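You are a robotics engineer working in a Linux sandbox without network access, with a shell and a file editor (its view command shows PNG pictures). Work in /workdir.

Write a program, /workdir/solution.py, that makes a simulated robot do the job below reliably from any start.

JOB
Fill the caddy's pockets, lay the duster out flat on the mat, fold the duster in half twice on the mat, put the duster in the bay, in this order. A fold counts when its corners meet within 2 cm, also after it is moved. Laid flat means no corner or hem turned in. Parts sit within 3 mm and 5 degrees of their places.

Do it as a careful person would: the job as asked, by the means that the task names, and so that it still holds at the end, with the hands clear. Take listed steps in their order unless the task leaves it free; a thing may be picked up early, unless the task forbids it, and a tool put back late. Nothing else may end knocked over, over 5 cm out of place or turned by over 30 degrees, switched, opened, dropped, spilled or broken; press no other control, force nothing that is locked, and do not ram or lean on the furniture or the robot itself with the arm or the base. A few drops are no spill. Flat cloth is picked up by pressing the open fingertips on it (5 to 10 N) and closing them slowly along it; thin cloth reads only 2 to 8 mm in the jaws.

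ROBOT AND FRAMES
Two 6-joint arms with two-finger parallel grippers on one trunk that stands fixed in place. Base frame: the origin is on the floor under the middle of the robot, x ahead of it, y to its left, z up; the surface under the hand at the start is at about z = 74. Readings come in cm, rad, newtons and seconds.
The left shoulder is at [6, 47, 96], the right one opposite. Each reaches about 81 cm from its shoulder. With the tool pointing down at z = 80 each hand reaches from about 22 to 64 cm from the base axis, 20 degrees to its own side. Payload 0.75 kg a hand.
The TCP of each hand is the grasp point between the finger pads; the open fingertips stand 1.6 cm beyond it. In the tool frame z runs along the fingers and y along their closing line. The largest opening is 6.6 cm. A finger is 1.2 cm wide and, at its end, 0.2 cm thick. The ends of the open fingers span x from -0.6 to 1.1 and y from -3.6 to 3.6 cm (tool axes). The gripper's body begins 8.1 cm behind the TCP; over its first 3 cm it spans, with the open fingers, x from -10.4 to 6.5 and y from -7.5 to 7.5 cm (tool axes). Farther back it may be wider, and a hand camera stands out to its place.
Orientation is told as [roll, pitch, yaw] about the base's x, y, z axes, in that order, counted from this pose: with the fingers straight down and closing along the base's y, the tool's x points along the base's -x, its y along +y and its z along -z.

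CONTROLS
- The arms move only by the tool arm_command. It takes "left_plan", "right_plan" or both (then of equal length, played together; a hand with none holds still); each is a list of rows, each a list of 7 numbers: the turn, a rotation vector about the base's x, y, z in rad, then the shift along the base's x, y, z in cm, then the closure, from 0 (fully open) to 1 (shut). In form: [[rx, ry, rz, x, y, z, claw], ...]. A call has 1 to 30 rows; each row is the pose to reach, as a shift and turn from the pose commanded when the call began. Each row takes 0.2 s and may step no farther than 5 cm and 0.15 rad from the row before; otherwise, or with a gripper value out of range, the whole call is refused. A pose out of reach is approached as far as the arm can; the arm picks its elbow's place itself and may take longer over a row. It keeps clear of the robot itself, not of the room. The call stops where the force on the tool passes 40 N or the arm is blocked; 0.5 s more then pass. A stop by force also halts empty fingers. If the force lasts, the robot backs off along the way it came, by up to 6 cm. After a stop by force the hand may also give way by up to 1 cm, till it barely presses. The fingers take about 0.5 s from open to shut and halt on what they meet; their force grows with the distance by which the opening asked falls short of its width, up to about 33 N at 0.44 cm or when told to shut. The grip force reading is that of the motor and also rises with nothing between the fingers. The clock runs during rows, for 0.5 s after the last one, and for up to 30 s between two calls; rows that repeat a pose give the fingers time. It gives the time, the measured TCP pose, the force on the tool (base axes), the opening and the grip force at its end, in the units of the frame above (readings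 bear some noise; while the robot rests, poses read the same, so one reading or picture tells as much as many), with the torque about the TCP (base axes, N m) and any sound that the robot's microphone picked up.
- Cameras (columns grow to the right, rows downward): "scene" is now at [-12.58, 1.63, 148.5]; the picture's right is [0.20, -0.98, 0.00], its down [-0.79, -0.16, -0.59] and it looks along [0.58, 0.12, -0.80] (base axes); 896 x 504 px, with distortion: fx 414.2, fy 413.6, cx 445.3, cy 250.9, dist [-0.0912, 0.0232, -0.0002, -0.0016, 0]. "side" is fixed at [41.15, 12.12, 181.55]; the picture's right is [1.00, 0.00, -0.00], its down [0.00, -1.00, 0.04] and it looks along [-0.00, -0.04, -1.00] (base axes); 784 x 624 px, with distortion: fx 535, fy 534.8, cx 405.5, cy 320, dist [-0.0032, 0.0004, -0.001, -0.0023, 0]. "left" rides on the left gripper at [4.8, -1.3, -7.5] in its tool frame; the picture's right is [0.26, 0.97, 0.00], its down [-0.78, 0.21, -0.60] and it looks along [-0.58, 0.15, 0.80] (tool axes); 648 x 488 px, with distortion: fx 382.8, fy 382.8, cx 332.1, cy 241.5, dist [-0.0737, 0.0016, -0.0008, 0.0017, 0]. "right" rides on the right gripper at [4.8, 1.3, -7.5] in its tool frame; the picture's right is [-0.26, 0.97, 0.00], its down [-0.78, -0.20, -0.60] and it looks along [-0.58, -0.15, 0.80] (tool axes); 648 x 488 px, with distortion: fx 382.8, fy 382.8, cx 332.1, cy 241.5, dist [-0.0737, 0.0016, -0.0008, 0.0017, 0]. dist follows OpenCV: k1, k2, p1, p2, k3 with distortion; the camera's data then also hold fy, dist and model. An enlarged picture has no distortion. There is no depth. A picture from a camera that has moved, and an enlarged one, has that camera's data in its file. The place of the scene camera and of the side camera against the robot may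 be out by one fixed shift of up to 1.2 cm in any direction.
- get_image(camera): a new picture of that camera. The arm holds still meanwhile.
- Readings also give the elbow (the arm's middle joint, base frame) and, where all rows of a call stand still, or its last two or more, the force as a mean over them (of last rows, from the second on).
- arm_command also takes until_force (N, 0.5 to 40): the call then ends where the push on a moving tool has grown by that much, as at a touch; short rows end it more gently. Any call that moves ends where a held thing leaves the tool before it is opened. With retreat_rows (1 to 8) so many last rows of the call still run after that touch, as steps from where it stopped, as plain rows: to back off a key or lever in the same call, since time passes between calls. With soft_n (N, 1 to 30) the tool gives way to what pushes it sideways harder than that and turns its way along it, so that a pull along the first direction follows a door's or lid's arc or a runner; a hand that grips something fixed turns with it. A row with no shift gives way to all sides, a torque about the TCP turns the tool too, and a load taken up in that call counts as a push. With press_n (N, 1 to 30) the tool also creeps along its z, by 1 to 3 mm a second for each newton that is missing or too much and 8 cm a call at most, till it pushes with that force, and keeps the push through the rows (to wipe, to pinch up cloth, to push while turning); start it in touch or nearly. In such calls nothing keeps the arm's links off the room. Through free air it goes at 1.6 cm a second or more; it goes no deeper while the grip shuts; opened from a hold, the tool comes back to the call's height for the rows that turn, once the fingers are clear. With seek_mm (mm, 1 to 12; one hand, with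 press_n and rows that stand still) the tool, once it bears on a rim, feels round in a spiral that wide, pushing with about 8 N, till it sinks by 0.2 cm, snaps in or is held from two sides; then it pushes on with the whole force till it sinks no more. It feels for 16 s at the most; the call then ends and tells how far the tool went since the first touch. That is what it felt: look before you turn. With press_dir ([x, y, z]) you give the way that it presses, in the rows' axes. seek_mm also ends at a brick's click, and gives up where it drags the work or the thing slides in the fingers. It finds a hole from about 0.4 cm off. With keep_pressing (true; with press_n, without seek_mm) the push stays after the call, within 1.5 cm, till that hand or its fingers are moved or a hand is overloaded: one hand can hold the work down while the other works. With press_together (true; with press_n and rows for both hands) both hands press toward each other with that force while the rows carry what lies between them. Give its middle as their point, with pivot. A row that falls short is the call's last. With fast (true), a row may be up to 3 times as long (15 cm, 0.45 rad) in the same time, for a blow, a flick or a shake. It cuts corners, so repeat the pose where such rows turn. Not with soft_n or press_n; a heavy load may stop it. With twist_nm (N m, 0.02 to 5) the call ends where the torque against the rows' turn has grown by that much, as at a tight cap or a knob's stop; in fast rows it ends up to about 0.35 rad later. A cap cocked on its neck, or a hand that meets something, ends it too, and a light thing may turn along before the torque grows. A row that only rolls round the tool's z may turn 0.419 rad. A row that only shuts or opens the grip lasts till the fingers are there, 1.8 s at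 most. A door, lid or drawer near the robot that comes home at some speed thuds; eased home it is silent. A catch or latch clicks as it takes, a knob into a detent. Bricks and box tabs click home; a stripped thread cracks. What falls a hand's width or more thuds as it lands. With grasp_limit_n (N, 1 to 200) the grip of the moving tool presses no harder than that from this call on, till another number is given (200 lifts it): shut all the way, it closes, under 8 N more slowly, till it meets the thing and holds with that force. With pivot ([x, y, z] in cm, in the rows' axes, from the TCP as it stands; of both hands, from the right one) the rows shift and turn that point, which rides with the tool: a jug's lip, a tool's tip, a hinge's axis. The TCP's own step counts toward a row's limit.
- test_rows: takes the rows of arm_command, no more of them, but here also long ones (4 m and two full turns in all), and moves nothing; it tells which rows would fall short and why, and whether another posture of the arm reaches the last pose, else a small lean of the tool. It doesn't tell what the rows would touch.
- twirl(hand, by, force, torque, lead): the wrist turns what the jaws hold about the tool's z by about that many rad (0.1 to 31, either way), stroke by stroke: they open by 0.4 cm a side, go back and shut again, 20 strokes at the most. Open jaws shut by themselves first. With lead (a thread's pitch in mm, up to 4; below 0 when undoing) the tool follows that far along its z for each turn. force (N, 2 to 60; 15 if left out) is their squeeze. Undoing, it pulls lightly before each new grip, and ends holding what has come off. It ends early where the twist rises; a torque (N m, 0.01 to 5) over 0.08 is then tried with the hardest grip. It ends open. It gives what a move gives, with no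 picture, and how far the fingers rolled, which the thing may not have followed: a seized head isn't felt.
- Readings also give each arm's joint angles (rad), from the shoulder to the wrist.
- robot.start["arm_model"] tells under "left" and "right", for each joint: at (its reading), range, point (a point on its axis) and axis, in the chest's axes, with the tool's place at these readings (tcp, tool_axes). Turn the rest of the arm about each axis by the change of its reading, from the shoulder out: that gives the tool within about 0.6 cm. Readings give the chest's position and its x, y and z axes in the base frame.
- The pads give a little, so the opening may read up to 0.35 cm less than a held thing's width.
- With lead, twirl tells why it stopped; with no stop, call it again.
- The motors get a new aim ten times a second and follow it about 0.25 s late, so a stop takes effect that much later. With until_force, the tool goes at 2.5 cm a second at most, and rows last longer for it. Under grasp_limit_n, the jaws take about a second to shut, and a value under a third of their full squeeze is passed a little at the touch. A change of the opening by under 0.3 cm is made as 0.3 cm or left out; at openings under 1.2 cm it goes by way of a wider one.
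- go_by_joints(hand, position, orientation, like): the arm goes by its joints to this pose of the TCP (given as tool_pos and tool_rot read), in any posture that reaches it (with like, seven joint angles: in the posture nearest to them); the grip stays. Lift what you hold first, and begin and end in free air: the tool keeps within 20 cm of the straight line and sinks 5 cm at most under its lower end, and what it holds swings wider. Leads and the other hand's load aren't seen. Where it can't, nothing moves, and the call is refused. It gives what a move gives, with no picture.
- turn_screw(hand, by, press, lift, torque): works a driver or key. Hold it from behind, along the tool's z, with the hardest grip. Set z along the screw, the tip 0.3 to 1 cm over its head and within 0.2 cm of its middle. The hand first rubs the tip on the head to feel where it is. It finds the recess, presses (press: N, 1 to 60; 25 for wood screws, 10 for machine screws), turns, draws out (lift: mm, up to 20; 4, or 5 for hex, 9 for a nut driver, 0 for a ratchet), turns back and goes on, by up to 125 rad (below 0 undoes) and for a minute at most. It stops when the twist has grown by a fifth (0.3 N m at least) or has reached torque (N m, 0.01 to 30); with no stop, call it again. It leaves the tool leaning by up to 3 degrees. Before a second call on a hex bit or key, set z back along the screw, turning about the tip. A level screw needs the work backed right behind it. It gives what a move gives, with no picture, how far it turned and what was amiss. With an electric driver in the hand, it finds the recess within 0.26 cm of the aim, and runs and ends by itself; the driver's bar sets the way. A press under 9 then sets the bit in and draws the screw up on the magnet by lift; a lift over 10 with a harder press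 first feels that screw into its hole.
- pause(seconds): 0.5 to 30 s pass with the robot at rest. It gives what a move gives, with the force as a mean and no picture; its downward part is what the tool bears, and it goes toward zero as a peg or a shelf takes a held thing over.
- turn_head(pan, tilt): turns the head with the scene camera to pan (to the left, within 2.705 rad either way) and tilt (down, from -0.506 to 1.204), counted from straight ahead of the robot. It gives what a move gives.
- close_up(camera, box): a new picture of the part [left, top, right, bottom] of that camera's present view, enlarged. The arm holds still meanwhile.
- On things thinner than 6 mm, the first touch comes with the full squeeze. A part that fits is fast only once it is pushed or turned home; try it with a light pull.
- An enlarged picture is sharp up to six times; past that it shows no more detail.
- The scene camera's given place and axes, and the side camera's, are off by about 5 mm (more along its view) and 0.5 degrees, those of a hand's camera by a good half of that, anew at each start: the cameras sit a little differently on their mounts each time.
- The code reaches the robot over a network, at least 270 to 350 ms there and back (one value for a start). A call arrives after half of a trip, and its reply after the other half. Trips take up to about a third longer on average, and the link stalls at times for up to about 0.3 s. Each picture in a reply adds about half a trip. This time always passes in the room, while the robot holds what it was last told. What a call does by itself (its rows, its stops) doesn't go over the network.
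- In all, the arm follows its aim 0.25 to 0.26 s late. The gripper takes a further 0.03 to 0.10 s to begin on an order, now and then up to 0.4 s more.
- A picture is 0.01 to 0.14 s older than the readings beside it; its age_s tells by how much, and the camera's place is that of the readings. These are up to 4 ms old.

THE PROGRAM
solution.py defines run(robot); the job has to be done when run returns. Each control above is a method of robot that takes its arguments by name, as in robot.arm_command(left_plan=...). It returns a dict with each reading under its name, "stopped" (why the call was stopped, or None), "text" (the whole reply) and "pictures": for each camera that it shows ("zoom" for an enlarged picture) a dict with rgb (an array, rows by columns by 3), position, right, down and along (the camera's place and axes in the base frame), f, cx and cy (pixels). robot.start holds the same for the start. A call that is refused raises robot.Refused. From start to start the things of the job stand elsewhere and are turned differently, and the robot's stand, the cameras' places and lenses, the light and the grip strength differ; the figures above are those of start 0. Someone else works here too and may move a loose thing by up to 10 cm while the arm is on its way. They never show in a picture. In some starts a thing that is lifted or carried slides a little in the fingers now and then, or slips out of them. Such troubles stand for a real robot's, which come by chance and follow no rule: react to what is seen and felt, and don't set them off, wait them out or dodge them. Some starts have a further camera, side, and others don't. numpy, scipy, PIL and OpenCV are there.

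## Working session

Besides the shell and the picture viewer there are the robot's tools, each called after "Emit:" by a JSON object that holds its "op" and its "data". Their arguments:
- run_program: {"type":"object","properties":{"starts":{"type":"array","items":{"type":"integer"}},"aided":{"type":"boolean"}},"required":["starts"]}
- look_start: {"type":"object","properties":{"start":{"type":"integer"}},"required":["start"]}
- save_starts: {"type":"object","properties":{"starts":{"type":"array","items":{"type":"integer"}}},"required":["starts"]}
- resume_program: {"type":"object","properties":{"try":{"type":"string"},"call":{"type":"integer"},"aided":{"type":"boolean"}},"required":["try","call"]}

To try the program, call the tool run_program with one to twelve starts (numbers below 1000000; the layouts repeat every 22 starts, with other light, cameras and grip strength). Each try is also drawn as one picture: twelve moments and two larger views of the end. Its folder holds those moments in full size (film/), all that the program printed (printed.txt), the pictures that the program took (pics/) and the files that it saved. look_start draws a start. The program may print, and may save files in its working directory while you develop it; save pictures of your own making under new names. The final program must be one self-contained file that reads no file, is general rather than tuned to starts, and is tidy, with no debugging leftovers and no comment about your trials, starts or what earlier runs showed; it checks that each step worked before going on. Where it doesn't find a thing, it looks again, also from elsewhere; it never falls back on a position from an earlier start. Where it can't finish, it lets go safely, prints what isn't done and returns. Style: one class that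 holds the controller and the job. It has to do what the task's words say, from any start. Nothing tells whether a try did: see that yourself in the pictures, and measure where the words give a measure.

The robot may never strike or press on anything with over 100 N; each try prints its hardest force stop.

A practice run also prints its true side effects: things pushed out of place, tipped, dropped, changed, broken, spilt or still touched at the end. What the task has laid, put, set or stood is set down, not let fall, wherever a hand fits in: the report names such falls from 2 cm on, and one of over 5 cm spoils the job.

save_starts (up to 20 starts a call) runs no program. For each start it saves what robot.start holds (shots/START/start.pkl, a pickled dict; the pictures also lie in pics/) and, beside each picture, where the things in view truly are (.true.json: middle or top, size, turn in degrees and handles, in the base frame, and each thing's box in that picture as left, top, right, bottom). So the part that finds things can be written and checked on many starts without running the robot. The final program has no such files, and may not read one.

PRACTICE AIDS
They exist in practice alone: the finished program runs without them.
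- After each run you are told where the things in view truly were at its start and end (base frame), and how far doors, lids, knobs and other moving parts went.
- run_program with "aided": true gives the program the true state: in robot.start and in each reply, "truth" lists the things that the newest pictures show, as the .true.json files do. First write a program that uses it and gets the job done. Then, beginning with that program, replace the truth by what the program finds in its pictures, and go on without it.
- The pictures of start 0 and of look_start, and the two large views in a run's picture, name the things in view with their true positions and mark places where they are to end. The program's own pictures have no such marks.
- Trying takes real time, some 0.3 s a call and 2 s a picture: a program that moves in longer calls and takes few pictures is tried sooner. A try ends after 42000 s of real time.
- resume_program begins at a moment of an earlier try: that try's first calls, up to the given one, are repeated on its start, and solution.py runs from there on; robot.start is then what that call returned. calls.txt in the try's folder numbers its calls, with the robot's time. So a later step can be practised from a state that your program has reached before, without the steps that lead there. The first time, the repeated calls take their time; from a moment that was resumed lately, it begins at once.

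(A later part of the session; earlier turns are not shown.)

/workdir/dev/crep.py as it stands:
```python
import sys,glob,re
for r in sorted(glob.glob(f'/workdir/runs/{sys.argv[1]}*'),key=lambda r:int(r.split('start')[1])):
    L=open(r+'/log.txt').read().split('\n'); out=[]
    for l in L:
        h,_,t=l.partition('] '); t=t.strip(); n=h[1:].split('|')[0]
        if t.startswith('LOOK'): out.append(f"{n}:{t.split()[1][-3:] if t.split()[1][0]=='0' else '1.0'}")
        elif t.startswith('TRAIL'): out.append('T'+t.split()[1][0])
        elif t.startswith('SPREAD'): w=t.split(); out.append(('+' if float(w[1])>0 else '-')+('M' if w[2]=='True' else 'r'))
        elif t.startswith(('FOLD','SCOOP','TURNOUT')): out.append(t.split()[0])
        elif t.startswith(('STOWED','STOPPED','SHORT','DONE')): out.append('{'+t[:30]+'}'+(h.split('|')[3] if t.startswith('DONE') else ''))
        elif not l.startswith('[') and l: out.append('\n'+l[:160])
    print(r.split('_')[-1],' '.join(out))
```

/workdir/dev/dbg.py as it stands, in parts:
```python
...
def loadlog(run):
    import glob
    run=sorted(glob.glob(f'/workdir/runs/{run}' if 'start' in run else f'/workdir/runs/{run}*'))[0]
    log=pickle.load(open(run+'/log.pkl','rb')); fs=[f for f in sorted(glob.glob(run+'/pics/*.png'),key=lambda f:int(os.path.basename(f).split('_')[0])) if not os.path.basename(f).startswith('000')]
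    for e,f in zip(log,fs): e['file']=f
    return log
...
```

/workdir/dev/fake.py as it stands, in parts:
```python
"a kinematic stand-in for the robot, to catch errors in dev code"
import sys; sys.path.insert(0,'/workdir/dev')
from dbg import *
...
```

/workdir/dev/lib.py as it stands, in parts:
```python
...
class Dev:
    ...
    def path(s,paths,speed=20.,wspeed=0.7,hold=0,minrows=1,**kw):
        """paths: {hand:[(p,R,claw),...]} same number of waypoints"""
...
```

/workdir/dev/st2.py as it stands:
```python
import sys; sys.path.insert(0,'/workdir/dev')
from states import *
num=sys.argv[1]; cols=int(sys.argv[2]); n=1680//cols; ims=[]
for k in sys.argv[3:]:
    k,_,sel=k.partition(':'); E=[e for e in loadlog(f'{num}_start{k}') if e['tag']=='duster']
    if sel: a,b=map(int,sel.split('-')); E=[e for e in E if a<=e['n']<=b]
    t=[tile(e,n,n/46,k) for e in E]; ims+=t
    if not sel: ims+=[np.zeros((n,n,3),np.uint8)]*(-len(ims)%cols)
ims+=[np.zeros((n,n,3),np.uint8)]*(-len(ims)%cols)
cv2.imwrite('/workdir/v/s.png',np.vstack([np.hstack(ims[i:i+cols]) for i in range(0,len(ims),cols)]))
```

Emit:
{"op": "run_program", "data": {"starts": [6,7,8,9,10,11,12,13,14,15,16,19], "aided": true}}

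```text
start 6: the program ran to its end; ended at 636 s after 266 calls; force stops 0; side effects: none; picture: runs/047_start6/film.png
truly, at the start (base frame, cm): lens cleaner bottle middle [55.9, -19.0, 78.8], turned -47.0 degrees; pocket line tester middle [63.9, -13.0, 77.4], turned 171.0 degrees; pocket torch middle [38.2, -18.5, 77.8], turned -133.0 degrees; fuse case middle [26.8, -19.7, 75.8], turned -63.0 degrees; spare lock relay middle [34.0, -12.8, 75.9], turned -172.0 degrees; spare push switch middle [54.7, -10.7, 75.8], turned -81.0 degrees; small screw pot middle [44.7, -15.7, 76.0], turned 146.0 degrees; duster middle [51.2, 34.7, 76.0], its own corners [[53.4, 42.4, 74.1], [51.2, 35.6, 74.1], [43.3, 24.2, 74.1], [58.2, 30.8, 74.1]], 24% lying open; mat top [44.6, 9.0, 74.0], turned -90.0 degrees; bay top [50.6, -37.5, 74.4], turned -90.0 degrees
truly, at the end (base frame, cm): lens cleaner bottle middle [55.9, -19.0, 78.8], turned -47.0 degrees; pocket line tester middle [63.9, -13.0, 77.4], turned 171.0 degrees; pocket torch middle [38.2, -18.5, 77.8], turned -133.0 degrees; fuse case middle [26.8, -19.7, 75.8], turned -63.0 degrees; spare lock relay middle [34.0, -12.8, 75.9], turned -172.0 degrees; spare push switch middle [48.7, -11.1, 75.2], turned -36.0 degrees; small screw pot middle [44.7, -15.7, 76.0], turned 146.0 degrees; duster middle [37.5, 5.5, 74.2], its own corners [[52.7, 18.3, 74.1], [49.5, -9.4, 74.1], [24.8, -8.1, 74.8], [27.0, 20.5, 74.1]], 83% lying open; mat top [44.6, 9.0, 74.0], turned -90.0 degrees; bay top [50.6, -37.5, 74.4], turned -90.0 degrees; service caddy middle [43.8, -37.5, 75.2], turned -90.0 degrees

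start 7: the program ran to its end; ended at 608 s after 253 calls; force stops 0; side effects: none; picture: runs/047_start7/film.png
truly, at the start (base frame, cm): lens cleaner bottle middle [59.5, -10.6, 78.8], turned -138.0 degrees; pocket line tester middle [46.4, -14.8, 77.4], turned -9.0 degrees; pocket torch middle [38.8, -22.0, 77.8], turned -135.0 degrees; fuse case middle [52.8, -12.8, 75.8], turned 86.0 degrees; spare lock relay middle [37.9, -13.3, 75.9], turned 66.0 degrees; spare push switch middle [64.7, -23.0, 75.8], turned -119.0 degrees; small screw pot middle [51.3, -21.6, 76.1], turned -89.0 degrees; duster middle [53.2, 27.9, 76.1], its own corners [[57.1, 35.8, 74.1], [55.0, 26.6, 74.1], [46.3, 16.5, 74.1], [56.5, 23.4, 74.1]], 22% lying open; mat top [49.6, 9.0, 74.0], turned -90.0 degrees; bay top [55.6, -37.5, 74.4], turned -90.0 degrees
truly, at the end (base frame, cm): lens cleaner bottle middle [62.6, -15.6, 75.6], turned -147.0 degrees; pocket line tester middle [46.4, -14.8, 77.4], turned -9.0 degrees; pocket torch middle [38.8, -22.0, 77.8], turned -135.0 degrees; fuse case middle [52.8, -13.2, 75.8], turned 86.0 degrees; spare lock relay middle [37.9, -13.3, 75.9], turned 66.0 degrees; spare push switch middle [64.7, -23.0, 75.8], turned -119.0 degrees; small screw pot middle [51.3, -21.6, 76.1], turned -89.0 degrees; duster middle [45.2, 5.3, 74.3], its own corners [[59.7, -9.3, 74.2], [36.7, -6.1, 74.1], [33.5, 20.2, 74.1], [58.8, 20.2, 74.1]], 90% lying open; mat top [49.6, 9.0, 74.0], turned -90.0 degrees; bay top [55.6, -37.5, 74.4], turned -90.0 degrees; service caddy middle [48.8, -37.5, 75.2], turned -90.0 degrees

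start 8: the program ran to its end; ended at 665 s after 282 calls; force stops 2, the hardest at 45 N; side effects: none; picture: runs/047_start8/film.png
truly, at the start (base frame, cm): lens cleaner bottle middle [50.0, -10.5, 78.8], turned 179.0 degrees; pocket line tester middle [63.9, -12.5, 77.4], turned -72.0 degrees; pocket torch middle [44.1, -19.7, 77.8], turned -94.0 degrees; fuse case middle [38.9, -22.4, 75.8], turned -79.0 degrees; spare lock relay middle [38.3, -14.9, 75.9], turned -90.0 degrees; spare push switch middle [57.1, -19.7, 75.8], turned -139.0 degrees; small screw pot middle [50.4, -20.1, 76.0], turned -29.0 degrees; duster middle [48.5, 27.8, 76.0], its own corners [[53.3, 33.2, 74.1], [48.1, 28.1, 74.1], [39.0, 18.5, 74.1], [52.0, 21.5, 74.3]], 21% lying open; mat top [44.6, 9.0, 74.0], turned -90.0 degrees; bay top [50.6, -37.5, 74.4], turned -90.0 degrees; service caddy middle [43.8, -37.5, 75.2], turned -90.0 degrees
truly, at the end (base frame, cm): lens cleaner bottle middle [53.2, -10.7, 78.8], turned 168.0 degrees; pocket line tester middle [63.9, -12.5, 77.4], turned -72.0 degrees; pocket torch middle [44.1, -19.7, 77.8], turned -94.0 degrees; fuse case middle [38.9, -22.4, 75.8], turned -79.0 degrees; spare lock relay middle [38.2, -15.8, 75.9], turned -88.0 degrees; spare push switch middle [57.1, -19.7, 75.8], turned -139.0 degrees; small screw pot middle [50.4, -20.1, 76.0], turned -29.0 degrees; duster middle [41.1, 5.4, 74.2], its own corners [[27.9, 20.4, 74.6], [27.2, -7.6, 76.6], [55.0, -9.6, 74.8], [54.1, 17.6, 74.1]], 97% lying open; mat top [44.6, 9.0, 74.0], turned -90.0 degrees; bay top [50.6, -37.5, 74.4], turned -90.0 degrees; service caddy middle [43.8, -37.5, 75.2], turned -90.0 degrees

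start 9: the program ran to its end; ended at 579 s after 230 calls; force stops 0; side effects: none; picture: runs/047_start9/film.png
truly, at the start (base frame, cm): lens cleaner bottle middle [56.5, -36.7, 78.8], turned 165.0 degrees; pocket line tester middle [27.2, -33.4, 77.4], turned 69.0 degrees; pocket torch middle [35.5, -31.1, 77.8], turned 45.0 degrees; fuse case middle [42.3, -34.2, 75.8], turned 6.0 degrees; spare lock relay middle [41.6, -25.8, 75.9], turned 62.0 degrees; spare push switch middle [48.1, -28.5, 75.8], turned -164.0 degrees; small screw pot middle [50.2, -36.2, 76.0], turned -158.0 degrees; duster middle [39.4, 13.9, 75.5], its own corners [[44.1, 20.2, 74.1], [40.2, 14.9, 74.1], [29.0, 5.1, 74.1], [29.5, 14.5, 74.1]], 28% lying open; mat top [39.6, -6.0, 74.0], turned -90.0 degrees; bay top [45.6, -52.5, 74.4], turned -90.0 degrees; service caddy middle [38.8, -52.5, 75.2], turned -90.0 degrees; leaflet middle [74.3, -35.7, 87.3], turned -87.0 degrees
truly, at the end (base frame, cm): lens cleaner bottle middle [56.5, -36.7, 78.8], turned 165.0 degrees; pocket line tester middle [27.2, -33.4, 77.4], turned 69.0 degrees; pocket torch middle [35.5, -31.1, 77.8], turned 45.0 degrees; fuse case middle [42.3, -34.2, 75.8], turned 6.0 degrees; spare lock relay middle [41.6, -25.8, 75.9], turned 62.0 degrees; spare push switch middle [48.1, -28.5, 75.8], turned -164.0 degrees; small screw pot middle [50.2, -36.2, 76.0], turned -158.0 degrees; duster middle [41.5, -2.3, 74.2], its own corners [[29.2, -18.4, 74.1], [26.0, 10.6, 74.1], [48.1, 13.1, 74.3], [55.1, -12.7, 74.6]], 87% lying open; mat top [39.6, -6.0, 74.0], turned -90.0 degrees; bay top [45.6, -52.5, 74.4], turned -90.0 degrees; service caddy middle [38.8, -52.5, 75.2], turned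 -90.0 degrees

start 10: the program ran to its end; ended at 604 s after 249 calls; force stops 5, the hardest at 50 N; side effects: none; picture: runs/047_start10/film.png
truly, at the start (base frame, cm): lens cleaner bottle middle [61.5, -38.7, 78.8], turned 29.0 degrees; pocket line tester middle [45.7, -34.6, 77.4], turned -109.0 degrees; pocket torch middle [37.1, -32.2, 77.8], turned -14.0 degrees; fuse case middle [31.1, -37.2, 75.8], turned 63.0 degrees; spare lock relay middle [45.7, -40.9, 75.9], turned -56.0 degrees; spare push switch middle [55.4, -42.5, 75.8], turned -163.0 degrees; small screw pot middle [39.2, -42.2, 76.0], turned -98.0 degrees; duster middle [38.5, 9.7, 75.9], its own corners [[43.8, 17.6, 74.1], [40.8, 9.6, 74.1], [26.8, 6.2, 74.1], [40.3, 2.4, 75.1]], 24% lying open; mat top [44.6, -11.0, 74.0], turned -90.0 degrees; bay top [50.6, -57.5, 74.4], turned -90.0 degrees; service caddy middle [43.8, -57.5, 75.2], turned -90.0 degrees
truly, at the end (base frame, cm): lens cleaner bottle middle [61.5, -38.7, 78.8], turned 29.0 degrees; pocket line tester middle [45.7, -34.6, 77.4], turned -109.0 degrees; pocket torch middle [33.2, -31.3, 75.3], turned -164.0 degrees; fuse case middle [31.1, -37.3, 75.8], turned 64.0 degrees; spare lock relay middle [45.7, -40.9, 75.9], turned -56.0 degrees; spare push switch middle [55.4, -42.5, 75.8], turned -163.0 degrees; small screw pot middle [39.2, -42.2, 76.0], turned -98.0 degrees; duster middle [53.9, -10.9, 74.8], its own corners [[45.6, -24.4, 74.1], [62.3, -20.0, 74.1], [52.3, 4.8, 74.4], [53.9, 3.1, 74.9]], 44% lying open; mat top [44.6, -11.0, 74.0], turned -90.0 degrees; bay top [50.6, -57.5, 74.4], turned -90.0 degrees; service caddy middle [43.8, -57.5, 75.2], turned -90.0 degrees

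start 11: the program ran to its end; ended at 593 s after 240 calls; force stops 0; side effects: none; picture: runs/047_start11/film.png
truly, at the start (base frame, cm): lens cleaner bottle middle [52.9, -33.0, 78.8], turned -82.0 degrees; pocket line tester middle [62.5, -37.3, 77.4], turned 138.0 degrees; pocket torch middle [45.5, -42.7, 77.8], turned -114.0 degrees; fuse case middle [38.9, -41.5, 75.8], turned -76.0 degrees; spare lock relay middle [36.7, -32.0, 75.9], turned -160.0 degrees; spare push switch middle [51.2, -42.2, 75.8], turned -40.0 degrees; small screw pot middle [28.0, -35.2, 76.0], turned -100.0 degrees; duster middle [40.7, 12.4, 75.7], its own corners [[41.3, 20.7, 74.1], [41.4, 12.7, 74.1], [39.2, -1.1, 74.1], [45.5, 12.8, 78.3]], 23% lying open; mat top [44.6, -11.0, 74.0], turned -90.0 degrees; bay top [50.6, -57.5, 74.4], turned -90.0 degrees; service caddy middle [43.8, -57.5, 75.2], turned -90.0 degrees
truly, at the end (base frame, cm): lens cleaner bottle middle [52.9, -33.0, 78.8], turned -82.0 degrees; pocket line tester middle [62.5, -37.3, 77.4], turned 138.0 degrees; pocket torch middle [45.5, -42.7, 77.8], turned -114.0 degrees; fuse case middle [38.9, -41.5, 75.8], turned -76.0 degrees; spare lock relay middle [36.7, -32.0, 75.9], turned -160.0 degrees; spare push switch middle [51.2, -42.2, 75.8], turned -40.0 degrees; small screw pot middle [28.0, -35.2, 76.0], turned -100.0 degrees; duster middle [42.4, -8.4, 74.4], its own corners [[30.6, -24.9, 74.7], [51.0, -17.9, 74.2], [54.9, 8.2, 74.3], [26.5, 1.8, 74.1]], 85% lying open; mat top [44.6, -11.0, 74.0], turned -90.0 degrees; bay top [50.6, -57.5, 74.4], turned -90.0 degrees; service caddy middle [43.8, -57.5, 75.2], turned -90.0 degrees

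start 12: the program ran to its end; ended at 664 s after 281 calls; force stops 1, the hardest at 54 N; side effects: none; picture: runs/047_start12/film.png
truly, at the start (base frame, cm): lens cleaner bottle middle [30.0, -17.7, 78.8], turned 174.0 degrees; pocket line tester middle [49.3, -16.9, 77.4], turned 47.0 degrees; pocket torch middle [58.8, -18.7, 77.8], turned -39.0 degrees; fuse case middle [30.2, -11.8, 75.8], turned -26.0 degrees; spare lock relay middle [38.2, -14.1, 75.9], turned 53.0 degrees; spare push switch middle [33.9, -23.2, 75.8], turned -62.0 degrees; small screw pot middle [42.3, -21.2, 76.0], turned -55.0 degrees; duster middle [49.3, 30.1, 75.7], its own corners [[49.4, 39.1, 74.1], [49.1, 31.1, 74.1], [46.9, 16.3, 74.1], [53.1, 29.9, 78.3]], 23% lying open; mat top [44.6, 9.0, 74.0], turned -90.0 degrees; bay top [50.6, -37.5, 74.4], turned -90.0 degrees; service caddy middle [43.8, -37.5, 75.2], turned -90.0 degrees
truly, at the end (base frame, cm): lens cleaner bottle middle [30.0, -17.7, 78.8], turned 174.0 degrees; pocket line tester middle [49.3, -16.9, 77.4], turned 47.0 degrees; pocket torch middle [58.8, -18.7, 77.8], turned -39.0 degrees; fuse case middle [30.2, -11.9, 75.8], turned -25.0 degrees; spare lock relay middle [38.2, -14.1, 75.9], turned 53.0 degrees; spare push switch middle [33.9, -23.2, 75.8], turned -62.0 degrees; small screw pot middle [42.3, -21.2, 76.0], turned -55.0 degrees; duster middle [40.1, 6.9, 74.2], its own corners [[24.6, 19.9, 74.1], [53.7, 22.3, 75.0], [55.1, -6.6, 74.4], [26.9, -8.2, 75.4]], 99% lying open; mat top [44.6, 9.0, 74.0], turned -90.0 degrees; bay top [50.6, -37.5, 74.4], turned -90.0 degrees; service caddy middle [43.8, -37.5, 75.2], turned -90.0 degrees

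start 13: the program ran to its end; ended at 539 s after 222 calls; force stops 0; side effects: none; picture: runs/047_start13/film.png
truly, at the start (base frame, cm): lens cleaner bottle middle [37.5, -38.2, 78.8], turned -21.0 degrees; pocket line tester middle [43.2, -41.3, 77.4], turned -94.0 degrees; pocket torch middle [62.9, -43.1, 77.8], turned -32.0 degrees; fuse case middle [31.1, -31.7, 75.8], turned 34.0 degrees; spare lock relay middle [45.8, -33.5, 75.9], turned 110.0 degrees; spare push switch middle [60.8, -34.4, 75.8], turned -40.0 degrees; small screw pot middle [27.8, -39.3, 76.0], turned -7.0 degrees; duster middle [50.4, 15.9, 75.9], its own corners [[53.9, 23.5, 74.1], [53.9, 15.9, 74.1], [42.9, 4.3, 74.1], [55.6, 15.5, 74.6]], 24% lying open; mat top [44.6, -11.0, 74.0], turned -90.0 degrees; bay top [50.6, -57.5, 74.4], turned -90.0 degrees; service caddy middle [43.8, -57.5, 75.2], turned -90.0 degrees
truly, at the end (base frame, cm): lens cleaner bottle middle [37.5, -38.2, 78.8], turned -21.0 degrees; pocket line tester middle [43.2, -41.3, 77.4], turned -94.0 degrees; pocket torch middle [62.9, -43.1, 77.8], turned -32.0 degrees; fuse case middle [31.1, -31.7, 75.8], turned 34.0 degrees; spare lock relay middle [45.8, -33.5, 75.9], turned 110.0 degrees; spare push switch middle [60.8, -34.4, 75.8], turned -40.0 degrees; small screw pot middle [27.8, -39.3, 76.0], turned -7.0 degrees; duster middle [33.9, -6.7, 74.5], its own corners [[50.1, -7.7, 74.3], [29.3, -26.8, 74.2], [39.9, -5.7, 74.1], [32.0, 13.9, 74.3]], 65% lying open; mat top [44.6, -11.0, 74.0], turned -90.0 degrees; bay top [50.6, -57.5, 74.4], turned -90.0 degrees; service caddy middle [43.8, -57.5, 75.2], turned -90.0 degrees

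start 14: the program ran to its end; ended at 643 s after 254 calls; force stops 0; side effects: none; picture: runs/047_start14/film.png
truly, at the start (base frame, cm): lens cleaner bottle middle [22.9, -17.9, 78.8], turned 139.0 degrees; pocket line tester middle [35.0, -18.8, 77.4], turned 17.0 degrees; pocket torch middle [52.2, -17.6, 77.8], turned 60.0 degrees; fuse case middle [26.5, -24.2, 75.8], turned 11.0 degrees; spare lock relay middle [56.8, -26.5, 75.9], turned 84.0 degrees; spare push switch middle [44.8, -15.5, 75.8], turned -152.0 degrees; small screw pot middle [35.6, -26.9, 76.1], turned -70.0 degrees; duster middle [43.9, 25.0, 75.7], its own corners [[46.9, 32.7, 74.1], [45.3, 23.6, 74.1], [36.9, 13.8, 74.1], [46.8, 16.6, 75.0]], 20% lying open; mat top [39.6, 4.0, 74.0], turned -90.0 degrees; bay top [45.6, -42.5, 74.4], turned -90.0 degrees; service caddy middle [38.8, -42.5, 75.2], turned -90.0 degrees; leaflet middle [71.9, -21.0, 87.3], turned -97.0 degrees
truly, at the end (base frame, cm): lens cleaner bottle middle [22.9, -17.9, 78.8], turned 139.0 degrees; pocket line tester middle [35.0, -18.8, 77.4], turned 18.0 degrees; pocket torch middle [52.1, -17.7, 77.8], turned 63.0 degrees; fuse case middle [26.5, -24.2, 75.8], turned 11.0 degrees; spare lock relay middle [56.8, -26.5, 75.9], turned 84.0 degrees; spare push switch middle [44.4, -16.3, 75.2], turned -150.0 degrees; small screw pot middle [35.6, -26.9, 76.1], turned -70.0 degrees; duster middle [43.7, 0.3, 74.3], its own corners [[51.5, 14.2, 74.1], [57.0, -13.3, 74.1], [30.4, -14.8, 74.1], [29.7, 14.6, 75.5]], 85% lying open; mat top [39.6, 4.0, 74.0], turned -90.0 degrees; bay top [45.6, -42.5, 74.4], turned -90.0 degrees; service caddy middle [38.8, -42.5, 75.2], turned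 -90.0 degrees

start 15: the program ran to its end; ended at 651 s after 271 calls; force stops 0; side effects: none; picture: runs/047_start15/film.png
truly, at the start (base frame, cm): lens cleaner bottle middle [55.0, -20.8, 78.8], turned -138.0 degrees; pocket line tester middle [56.4, -13.2, 77.4], turned 142.0 degrees; pocket torch middle [46.7, -13.9, 77.8], turned 29.0 degrees; fuse case middle [29.2, -11.9, 75.8], turned 87.0 degrees; spare lock relay middle [38.7, -11.1, 75.9], turned 4.0 degrees; spare push switch middle [26.9, -19.3, 75.8], turned 97.0 degrees; small screw pot middle [39.8, -20.1, 76.1], turned -78.0 degrees; duster middle [48.0, 26.2, 75.6], its own corners [[52.1, 34.2, 74.1], [48.4, 26.8, 74.1], [36.9, 17.6, 74.1], [53.7, 22.4, 74.1]], 25% lying open; mat top [44.6, 9.0, 74.0], turned -90.0 degrees; bay top [50.6, -37.5, 74.4], turned -90.0 degrees; service caddy middle [43.8, -37.5, 75.2], turned -90.0 degrees; leaflet middle [80.1, -20.6, 87.3], turned -89.0 degrees
truly, at the end (base frame, cm): lens cleaner bottle middle [55.0, -20.8, 78.8], turned -138.0 degrees; pocket line tester middle [56.5, -13.3, 77.4], turned 141.0 degrees; pocket torch middle [54.0, -16.7, 75.3], turned 71.0 degrees; fuse case middle [29.2, -11.9, 75.8], turned 87.0 degrees; spare lock relay middle [38.7, -11.1, 75.9], turned 4.0 degrees; spare push switch middle [26.9, -19.3, 75.8], turned 97.0 degrees; small screw pot middle [39.8, -20.1, 76.1], turned -78.0 degrees; duster middle [49.2, 8.6, 74.7], its own corners [[55.3, 21.9, 77.0], [57.8, 20.2, 74.1], [55.1, -8.0, 75.0], [44.4, 4.9, 74.1]], 48% lying open; mat top [44.6, 9.0, 74.0], turned -90.0 degrees; bay top [50.6, -37.5, 74.4], turned -90.0 degrees; service caddy middle [43.8, -37.5, 75.2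], turned -90.0 degrees

start 16: the program ran to its end; ended at 558 s after 227 calls; force stops 0; side effects: none; picture: runs/047_start16/film.png
truly, at the start (base frame, cm): lens cleaner bottle middle [29.9, -28.0, 78.8], turned -121.0 degrees; pocket line tester middle [24.9, -36.0, 77.4], turned 55.0 degrees; pocket torch middle [54.7, -33.1, 77.8], turned -50.0 degrees; fuse case middle [22.1, -28.8, 75.8], turned 62.0 degrees; spare lock relay middle [42.2, -36.0, 75.9], turned -58.0 degrees; spare push switch middle [48.0, -27.8, 75.8], turned 69.0 degrees; small screw pot middle [41.6, -26.9, 76.1], turned -113.0 degrees; duster middle [43.1, 17.9, 75.9], its own corners [[47.3, 25.4, 74.1], [42.8, 18.2, 74.1], [32.7, 9.8, 74.1], [48.9, 13.4, 74.1]], 24% lying open; mat top [39.6, -6.0, 74.0], turned -90.0 degrees; bay top [45.6, -52.5, 74.4], turned -90.0 degrees; service caddy middle [38.8, -52.5, 75.2], turned -90.0 degrees
truly, at the end (base frame, cm): lens cleaner bottle middle [29.9, -28.0, 78.8], turned -121.0 degrees; pocket line tester middle [24.9, -36.0, 77.4], turned 55.0 degrees; pocket torch middle [54.7, -33.1, 77.8], turned -50.0 degrees; fuse case middle [22.1, -28.8, 75.8], turned 62.0 degrees; spare lock relay middle [42.2, -36.0, 75.9], turned -58.0 degrees; spare push switch middle [48.0, -27.8, 75.8], turned 69.0 degrees; small screw pot middle [41.6, -26.9, 76.1], turned -113.0 degrees; duster middle [42.6, -3.1, 74.3], its own corners [[25.7, 9.0, 74.2], [32.0, -19.6, 74.1], [54.6, -16.0, 74.1], [54.8, 13.1, 74.2]], 90% lying open; mat top [39.6, -6.0, 74.0], turned -90.0 degrees; bay top [45.6, -52.5, 74.4], turned -90.0 degrees; service caddy middle [38.8, -52.5, 75.2], turned -90.0 degrees

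start 19: the program ran to its end; ended at 618 s after 237 calls; force stops 1, the hardest at 42 N; side effects: none; picture: runs/047_start19/film.png
truly, at the start (base frame, cm): lens cleaner bottle middle [48.2, -26.8, 78.8], turned -78.0 degrees; pocket line tester middle [58.1, -34.8, 77.4], turned -50.0 degrees; pocket torch middle [25.1, -37.3, 77.8], turned -61.0 degrees; fuse case middle [26.7, -26.5, 75.8], turned -90.0 degrees; spare lock relay middle [32.0, -32.7, 75.9], turned -41.0 degrees; spare push switch middle [25.8, -32.1, 75.8], turned -52.0 degrees; small screw pot middle [40.0, -33.8, 76.0], turned -48.0 degrees; duster middle [42.5, 11.9, 75.8], its own corners [[41.7, 21.5, 74.1], [45.6, 11.9, 74.1], [39.5, -1.9, 74.1], [49.7, 12.2, 74.1]], 27% lying open; mat top [39.6, -6.0, 74.0], turned -90.0 degrees; bay top [45.6, -52.5, 74.4], turned -90.0 degrees; service caddy middle [38.8, -52.5, 75.2], turned -90.0 degrees; leaflet middle [73.1, -24.1, 87.3], turned -88.0 degrees
truly, at the end (base frame, cm): lens cleaner bottle middle [44.8, -29.6, 75.6], turned -51.0 degrees; pocket line tester middle [58.1, -34.8, 77.4], turned -50.0 degrees; pocket torch middle [25.1, -37.3, 77.8], turned -61.0 degrees; fuse case middle [26.7, -26.5, 75.8], turned -90.0 degrees; spare lock relay middle [32.0, -32.7, 75.9], turned -41.0 degrees; spare push switch middle [25.8, -32.1, 75.8], turned -52.0 degrees; small screw pot middle [39.2, -34.5, 76.1], turned -49.0 degrees; duster middle [44.3, -7.2, 74.9], its own corners [[55.4, 7.3, 74.1], [49.0, -14.4, 75.1], [30.0, -15.3, 74.1], [29.5, 0.8, 74.8]], 61% lying open; mat top [39.6, -6.0, 74.0], turned -90.0 degrees; bay top [45.6, -52.5, 74.4], turned -90.0 degrees; service caddy middle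 [38.8, -52.5, 75.2], turned -90.0 degrees
```

```bash
cd /workdir; sed -i "s/('M' if w\[2\]=='True' else 'r'))/('M' if w[2]=='True' else 'r')+(w[3] if len(w)>3 else ''))/" dev/crep.py; python3 dev/crep.py 047; grep -H "ERR\|FOLD" runs/047*/log.txt | sed 's/runs.047_//; s/.log.txt//'
```

```text
start6 40:.27 Tl 53:.33 +rD 70:.38 +rA 99:.75 -rD 120:.85 +MA 139:.78 -rD 157:.85 {STOPPED stopped in row 10 (rig} -MA 176:.78 +rD 193:.83 -MA 210:.88 -MD 227:.80 -rA 247:.83 -MD 266:.85
start7 3:.25 Tl {STOPPED stopped in row 19 (lef} 17:.30 -rA 39:.52 +rB 62:.72 {STOPPED stopped in row 10 (lef} +rA 86:.76 {STOPPED stopped in row 10 (lef} -rB 104:.81 +MA 122:.99 +rB 139:.83 -MA 157:.77 +rB 183:.90 -MA 200:.78 +rB 219:.99 -MA 236:.90 -MB 253:.91
start8 40:.23 Tl 54:.42 +rE 74:.41 {STOPPED stopped in row 3 (righ} 96:.41 +rB 121:.79 -rE 138:.72 -rB 165:.40 Tl 184:.33 Tl 197:.33 {STOPPED stopped in row 10 (lef} +rE 220:.53 -rB {STOPPED stopped in row 4 (righ} 245:.37 +rE 265:.84 -MB 282:.98
start9 3:.30 Tl 17:.39 +rB 36:.33 -rC 57:.34 {STOPPED stopped in row 10 (rig} -rB 75:.32 Tl 88:.45 -rC 111:.46 +rB 131:.71 -rC 156:.95 +MB 174:.81 {STOPPED stopped in row 10 (lef} -MC 196:.85 +MB 214:.95 -MC 230:.88
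start10 3:.23 Tl {STOPPED stopped in row 10 (lef} 22:.45 {STOPPED stopped in row 8 (left} +rC 39:.63 -rD 58:.89 +MC 76:.96 -MD 93:.79 +rC 110:1.0 FOLD1 124:.48 FOLD2 133:.44 149:.25 SCOOP 161:.26 162:.26 {STOPPED stopped in row 24 (rig} {STOPPED stopped in row 2 (righ} 185:.26 {STOPPED stopped in row 2 (righ} {STOPPED stopped in row 5 (righ} {STOPPED stopped in row 3 (righ} -rD 230:.36 +rC 249:.44
start11 3:.26 Tl 17:.37 -rD 37:.45 +rE 55:.90 -MD 72:.92 +ME {STOPPED stopped in row 2 (righ} 93:.34 +rD 113:.36 Tl 127:.49 -rE 151:.57 +rD 169:.88 +ME 190:.88 -MD 215:.79 +rE 240:.87
start12 40:.27 Tl 53:.35 +rC {STOPPED stopped in row 4 (left} 75:.43 -rA 97:.73 +rC 119:.93 -MA 140:.93 +MC 158:.99 +rA 175:.79 +rC 193:.79 -rA 217:.85 +MC 235:.95 +MA 256:.92 -MC 281:1.0
start13 3:.24 Tl 18:.37 {STOPPED stopped in row 3 (righ} -rE 46:.45 -rA 67:.41 +rE 93:.33 -rA 114:.33 Tl 128:.27 {STOPPED stopped in row 10 (lef} +rE 151:.30 -rA 179:.40 +rE 199:.68 -rA 222:.64
start14 3:.21 Tl 17:.45 +rA {STOPPED stopped in row 7 (left} 36:.55 +rC 55:.85 -MA 72:.83 +MC 89:1.0 FOLD1 102:.49 103:.49 {STOPPED stopped in row 3 (righ} +rA 127:.87 -MC 144:1.0 +rA 161:.79 {STOPPED stopped in row 10 (lef} +rC 180:.77 -rA 197:.78 +rC 214:1.0 -MA 231:.77 +rC 254:.88
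start15 40:.24 Tl 53:.47 +rA 73:.93 -MD 92:.88 +MA 113:.81 -MD 135:.76 -rA 156:.78 -rD 180:.91 -MA 201:.87 +MD 218:.99 FOLD1 231:.48 232:.48 +rA 250:.55 +rD 271:.47
start16 3:.25 Tl 22:.27 {STOPPED stopped in row 3 (righ} +rB 54:.33 +rD 75:.26 +rB 93:.34 +rD 119:.43 142:.41 {STOPPED stopped in row 8 (righ} -rB 163:.44 +rD 185:.78 -rB 203:.90 +MD 227:.89
start19 3:.26 Tl {STOPPED stopped in row 8 (left} 17:.38 +rC 40:.69 -rE 60:.84 +MC 82:.94 -ME 103:.91 +MC 122:.90 -ME 139:1.0 FOLD1 152:.48 158:.48 FOLD2 168:.46 184:.24 SCOOP 197:.27 198:.27 {STOPPED stopped in row 4 (righ} +rC 217:.27 +rE 237:.61
start10:[110|p7|t273|r1457] FOLD1 (0.52, 1.5, 3.5)
start10:[124|p8|t313|r1647] ERR fold1 [-1.  -0.5  0. ] [-1.3 -0.5 -0.3] top 2.0
start10:[124|p8|t313|r1647] FOLD2 (0.0, 4, 0.7)
start10:[133|p10|t338|r1753] ERR ridge [-0.4 -0.3 -0.3] [-1.2 -0.6 -0.4] lower 27.6 upper 27.9 top 3.7
start10:[149|p14|t375|r1953] ERR fold2 max 4.6 top 2.9 [0.28 0.87 0.1 ] [ 0.57 -3.23  0.1 ] [-0.22  1.18  0.6 ] [-0.62  1.18  0.3 ]
start10:[161|p15|t399|r2091] ERR moved max 4.4 top 3.3 [0.1 1.4 0.1] [ 0.1 -2.6  0.1] [ 0.7 -0.5  0.9] [-0.9  1.7  0.4]
start14:[89|p6|t237|r1315] FOLD1 (0.52, 0, 3.5)
start14:[102|p7|t271|r1487] ERR fold1 [-3.5  0.5  0. ] [-1.   0.6 -0.4] top 2.6
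start15:[218|p28|t514|r2682] FOLD1 (0.3, 0, 3.5)
start15:[231|p29|t550|r2912] ERR fold1 [-2.92  1.57  0.5 ] [-0.01  0.9  -0.5 ] top 3.5
start19:[139|p8|t367|r1985] FOLD1 (0, 0, 3.5)
start19:[152|p9|t410|r2240] ERR fold1 [-0.2  0.1 -0.1] [-0.49 -0.71 -1.5 ] top 1.9
start19:[158|p10|t426|r2294] ERR nudged [-0.2 -0.  -0.1] [-0.49 -0.61 -1.5 ] top 1.9
start19:[158|p10|t426|r2294] FOLD2 (1.0, 4, 0.7)
start19:[168|p12|t457|r2463] ERR ridge [-0.1  0.2 -0.1] [-0.29 -0.8  -1.5 ] lower 28.2 upper 29.2 top 3.9
start19:[184|p16|t490|r2639] ERR fold2 max 13.1 top 3.2 [2.67 3.03 0.1 ] [-4.52 -7.95  0.4 ] [1.99 0.72 0.1 ] [-0.14  4.2   0.1 ]
start19:[197|p17|t516|r2790] ERR moved max 12.0 top 3.1 [2.07 2.65 0.1 ] [-3.82 -7.61  0.3 ] [1.59 1.24 0.1 ] [0.16 3.73 0.1 ]
```

```bash
cd /workdir; python3 dev/st2.py 047 8 6:99-266 7:104-253 12:119-281 15:73-231 14:55-254
```

```text
(no output)
```

View /workdir/v/s.png

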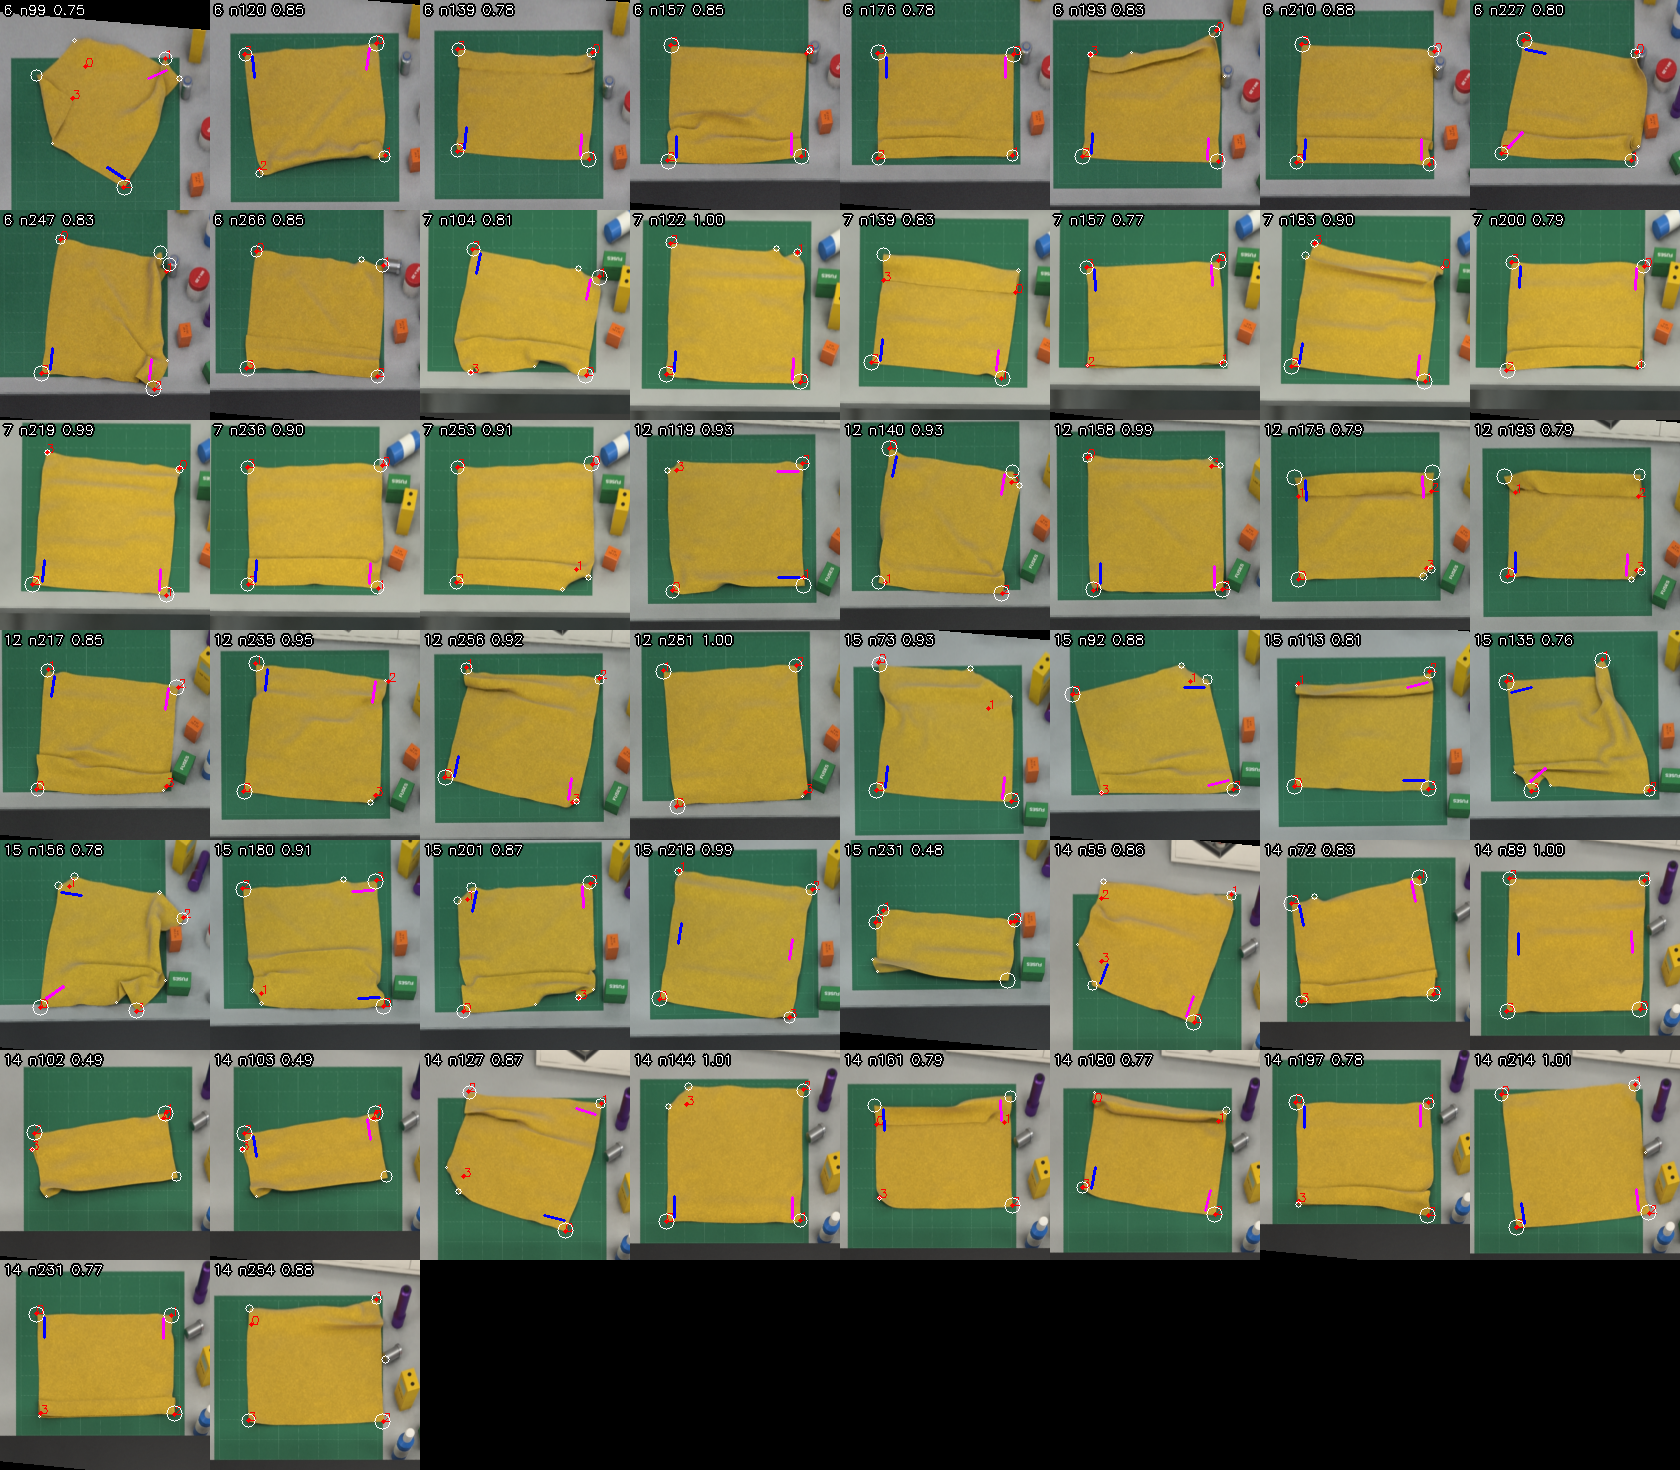

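```bash
cd /workdir; cat > dev/ps.py <<'E'
"sheet of raw pictures: ps.py NNN cols start:a-b[:cams] ..."
import sys; sys.path.insert(0,'/workdir/dev')
from dbg import *
num=sys.argv[1]; cols=int(sys.argv[2]); w=1680//cols; h=w*3//4; ims=[]
for k in sys.argv[3:]:
    k,sel,*cams=k.split(':'); a,b=map(int,sel.split('-'))
    for e in loadlog(f'{num}_start{k}'):
        if a<=e['n']<=b and (not cams or e['cam'][0] in cams[0] or e['tag'] in cams[0].split(',')):
            im=cv2.imread(e['file']); f=min(w/im.shape[1],h/im.shape[0]); im=cv2.resize(im,None,fx=f,fy=f,interpolation=cv2.INTER_AREA)[:h,:w]
            t=np.zeros((h,w,3),np.uint8); t[:im.shape[0],:im.shape[1]]=im
            for c,th in(((0,0,0),3),((255,255,255),1)): cv2.putText(t,f"{k} n{e['n']} {e['cam'][0]} {e['tag']}",(3,14),0,.5,c,th)
            ims.append(t)
ims+=[np.zeros((h,w,3),np.uint8)]*(-len(ims)%cols)
cv2.imwrite('/workdir/v/s.png',np.vstack([np.hstack(ims[i:i+cols]) for i in range(0,len(ims),cols)]))
E
python3 dev/ps.py 047 4 10:124-161 19:152-197; grep -A12 "FOLD2" runs/047_start10/log.txt runs/047_start19/log.txt | cut -c1-200
```

```text
runs/047_start10/log.txt:[124|p8|t313|r1647] FOLD2 (0.0, 4, 0.7)
runs/047_start10/log.txt-[127|p8|t322|r1671]   at r e=[ 0.04 -0.05 -0.05] lean=-1 F=1.9
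runs/047_start10/log.txt-[129|p8|t330|r1721]   up r [29.92 -8.24 75.03] o=0.36 g=26.6
runs/047_start10/log.txt-[133|p10|t338|r1753] LOOK 0.44 at [-8.04  2.7 ] [14.27 26.49] -2 [1.75 1.31 1.5  0.64] 2.27 true 0.45 top 3.7 [1.4, 27.6, 0.6, 27.9, 28.2, 27.3]
runs/047_start10/log.txt-[133|p10|t338|r1753] ERR ridge [-0.4 -0.3 -0.3] [-1.2 -0.6 -0.4] lower 27.6 upper 27.9 top 3.7
runs/047_start10/log.txt-[137|p11|t347|r1767]   at r e=[-0.04  0.18  0.06] lean=-1 F=1.9
runs/047_start10/log.txt-[139|p11|t357|r1833]   up r [36.68 -8.39 75.73] o=0.32 g=25.8
runs/047_start10/log.txt-[146|p13|t368|r1932]   down [ 36.38 -11.1   75.31] [ 0.01  0.64 -0.77]
runs/047_start10/log.txt-[149|p14|t375|r1953] LOOK 0.25 at [-7.95  5.  ] [13.98 15.09] 5 [0.31 0.18 0.33 0.66] 0.41 true 0.26 top 2.9 [4.1, 4.5, 0.5, 1.0, 0.8, 4.6]
runs/047_start10/log.txt-[149|p14|t375|r1953] ERR fold2 max 4.6 top 2.9 [0.28 0.87 0.1 ] [ 0.57 -3.23  0.1 ] [-0.22  1.18  0.6 ] [-0.62  1.18  0.3 ]
runs/047_start10/log.txt-[149|p14|t375|r1953] SCOOP
runs/047_start10/log.txt-[152|p14|t383|r1978]   at r e=[-0.37 -0.13 -0.1 ] lean=-1 F=7.0
runs/047_start10/log.txt-[155|p14|t388|r2026]   up r [ 35.81 -10.47  74.95] o=0.48 g=16.7
--
runs/047_start19/log.txt:[158|p10|t426|r2294] FOLD2 (1.0, 4, 0.7)
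runs/047_start19/log.txt-[161|p10|t434|r2315]   at r e=[0.08 0.37 0.02] lean=-1 F=2.1
runs/047_start19/log.txt-[164|p10|t449|r2432]   up r [34.77 -5.41 75.09] o=0.31 g=31.2
runs/047_start19/log.txt-[168|p12|t457|r2463] LOOK 0.46 at [-1.43  2.12] [14.7  26.92] 6 [1.93 1.84 1.92 1.61] 3.41 true 0.47 top 3.9 [28.2, 1.7, 29.2, 0.2, 29.0, 28.4]
runs/047_start19/log.txt-[168|p12|t457|r2463] ERR ridge [-0.1  0.2 -0.1] [-0.29 -0.8  -1.5 ] lower 28.2 upper 29.2 top 3.9
runs/047_start19/log.txt-[172|p13|t466|r2484]   at r e=[0.05 0.08 0.07] lean=-1 F=0.6
runs/047_start19/log.txt-[174|p13|t471|r2522]   up r [40.47 -5.33 75.72] o=0.28 g=31.2
runs/047_start19/log.txt-[181|p15|t483|r2617]   down [40.43 -7.59 75.59] [ 0.01  0.64 -0.77]
runs/047_start19/log.txt-[184|p16|t490|r2639] LOOK 0.24 at [-0.81  5.06] [14.18 14.73] -2 [0.56 0.93 0.55 0.67] 1.01 true 0.26 top 3.2 [13.1, 10.8, 4.1, 3.0, 2.4, 12.9]
runs/047_start19/log.txt-[184|p16|t490|r2639] ERR fold2 max 13.1 top 3.2 [2.67 3.03 0.1 ] [-4.52 -7.95  0.4 ] [1.99 0.72 0.1 ] [-0.14  4.2   0.1 ]
runs/047_start19/log.txt-[184|p16|t490|r2639] SCOOP
runs/047_start19/log.txt-[187|p16|t498|r2670]   at r e=[-0.09  0.11  0.08] lean=-1 F=4.0
runs/047_start19/log.txt-[190|p16|t503|r2720]   up r [38.9  -6.31 74.78] o=0.36 g=31.0
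```

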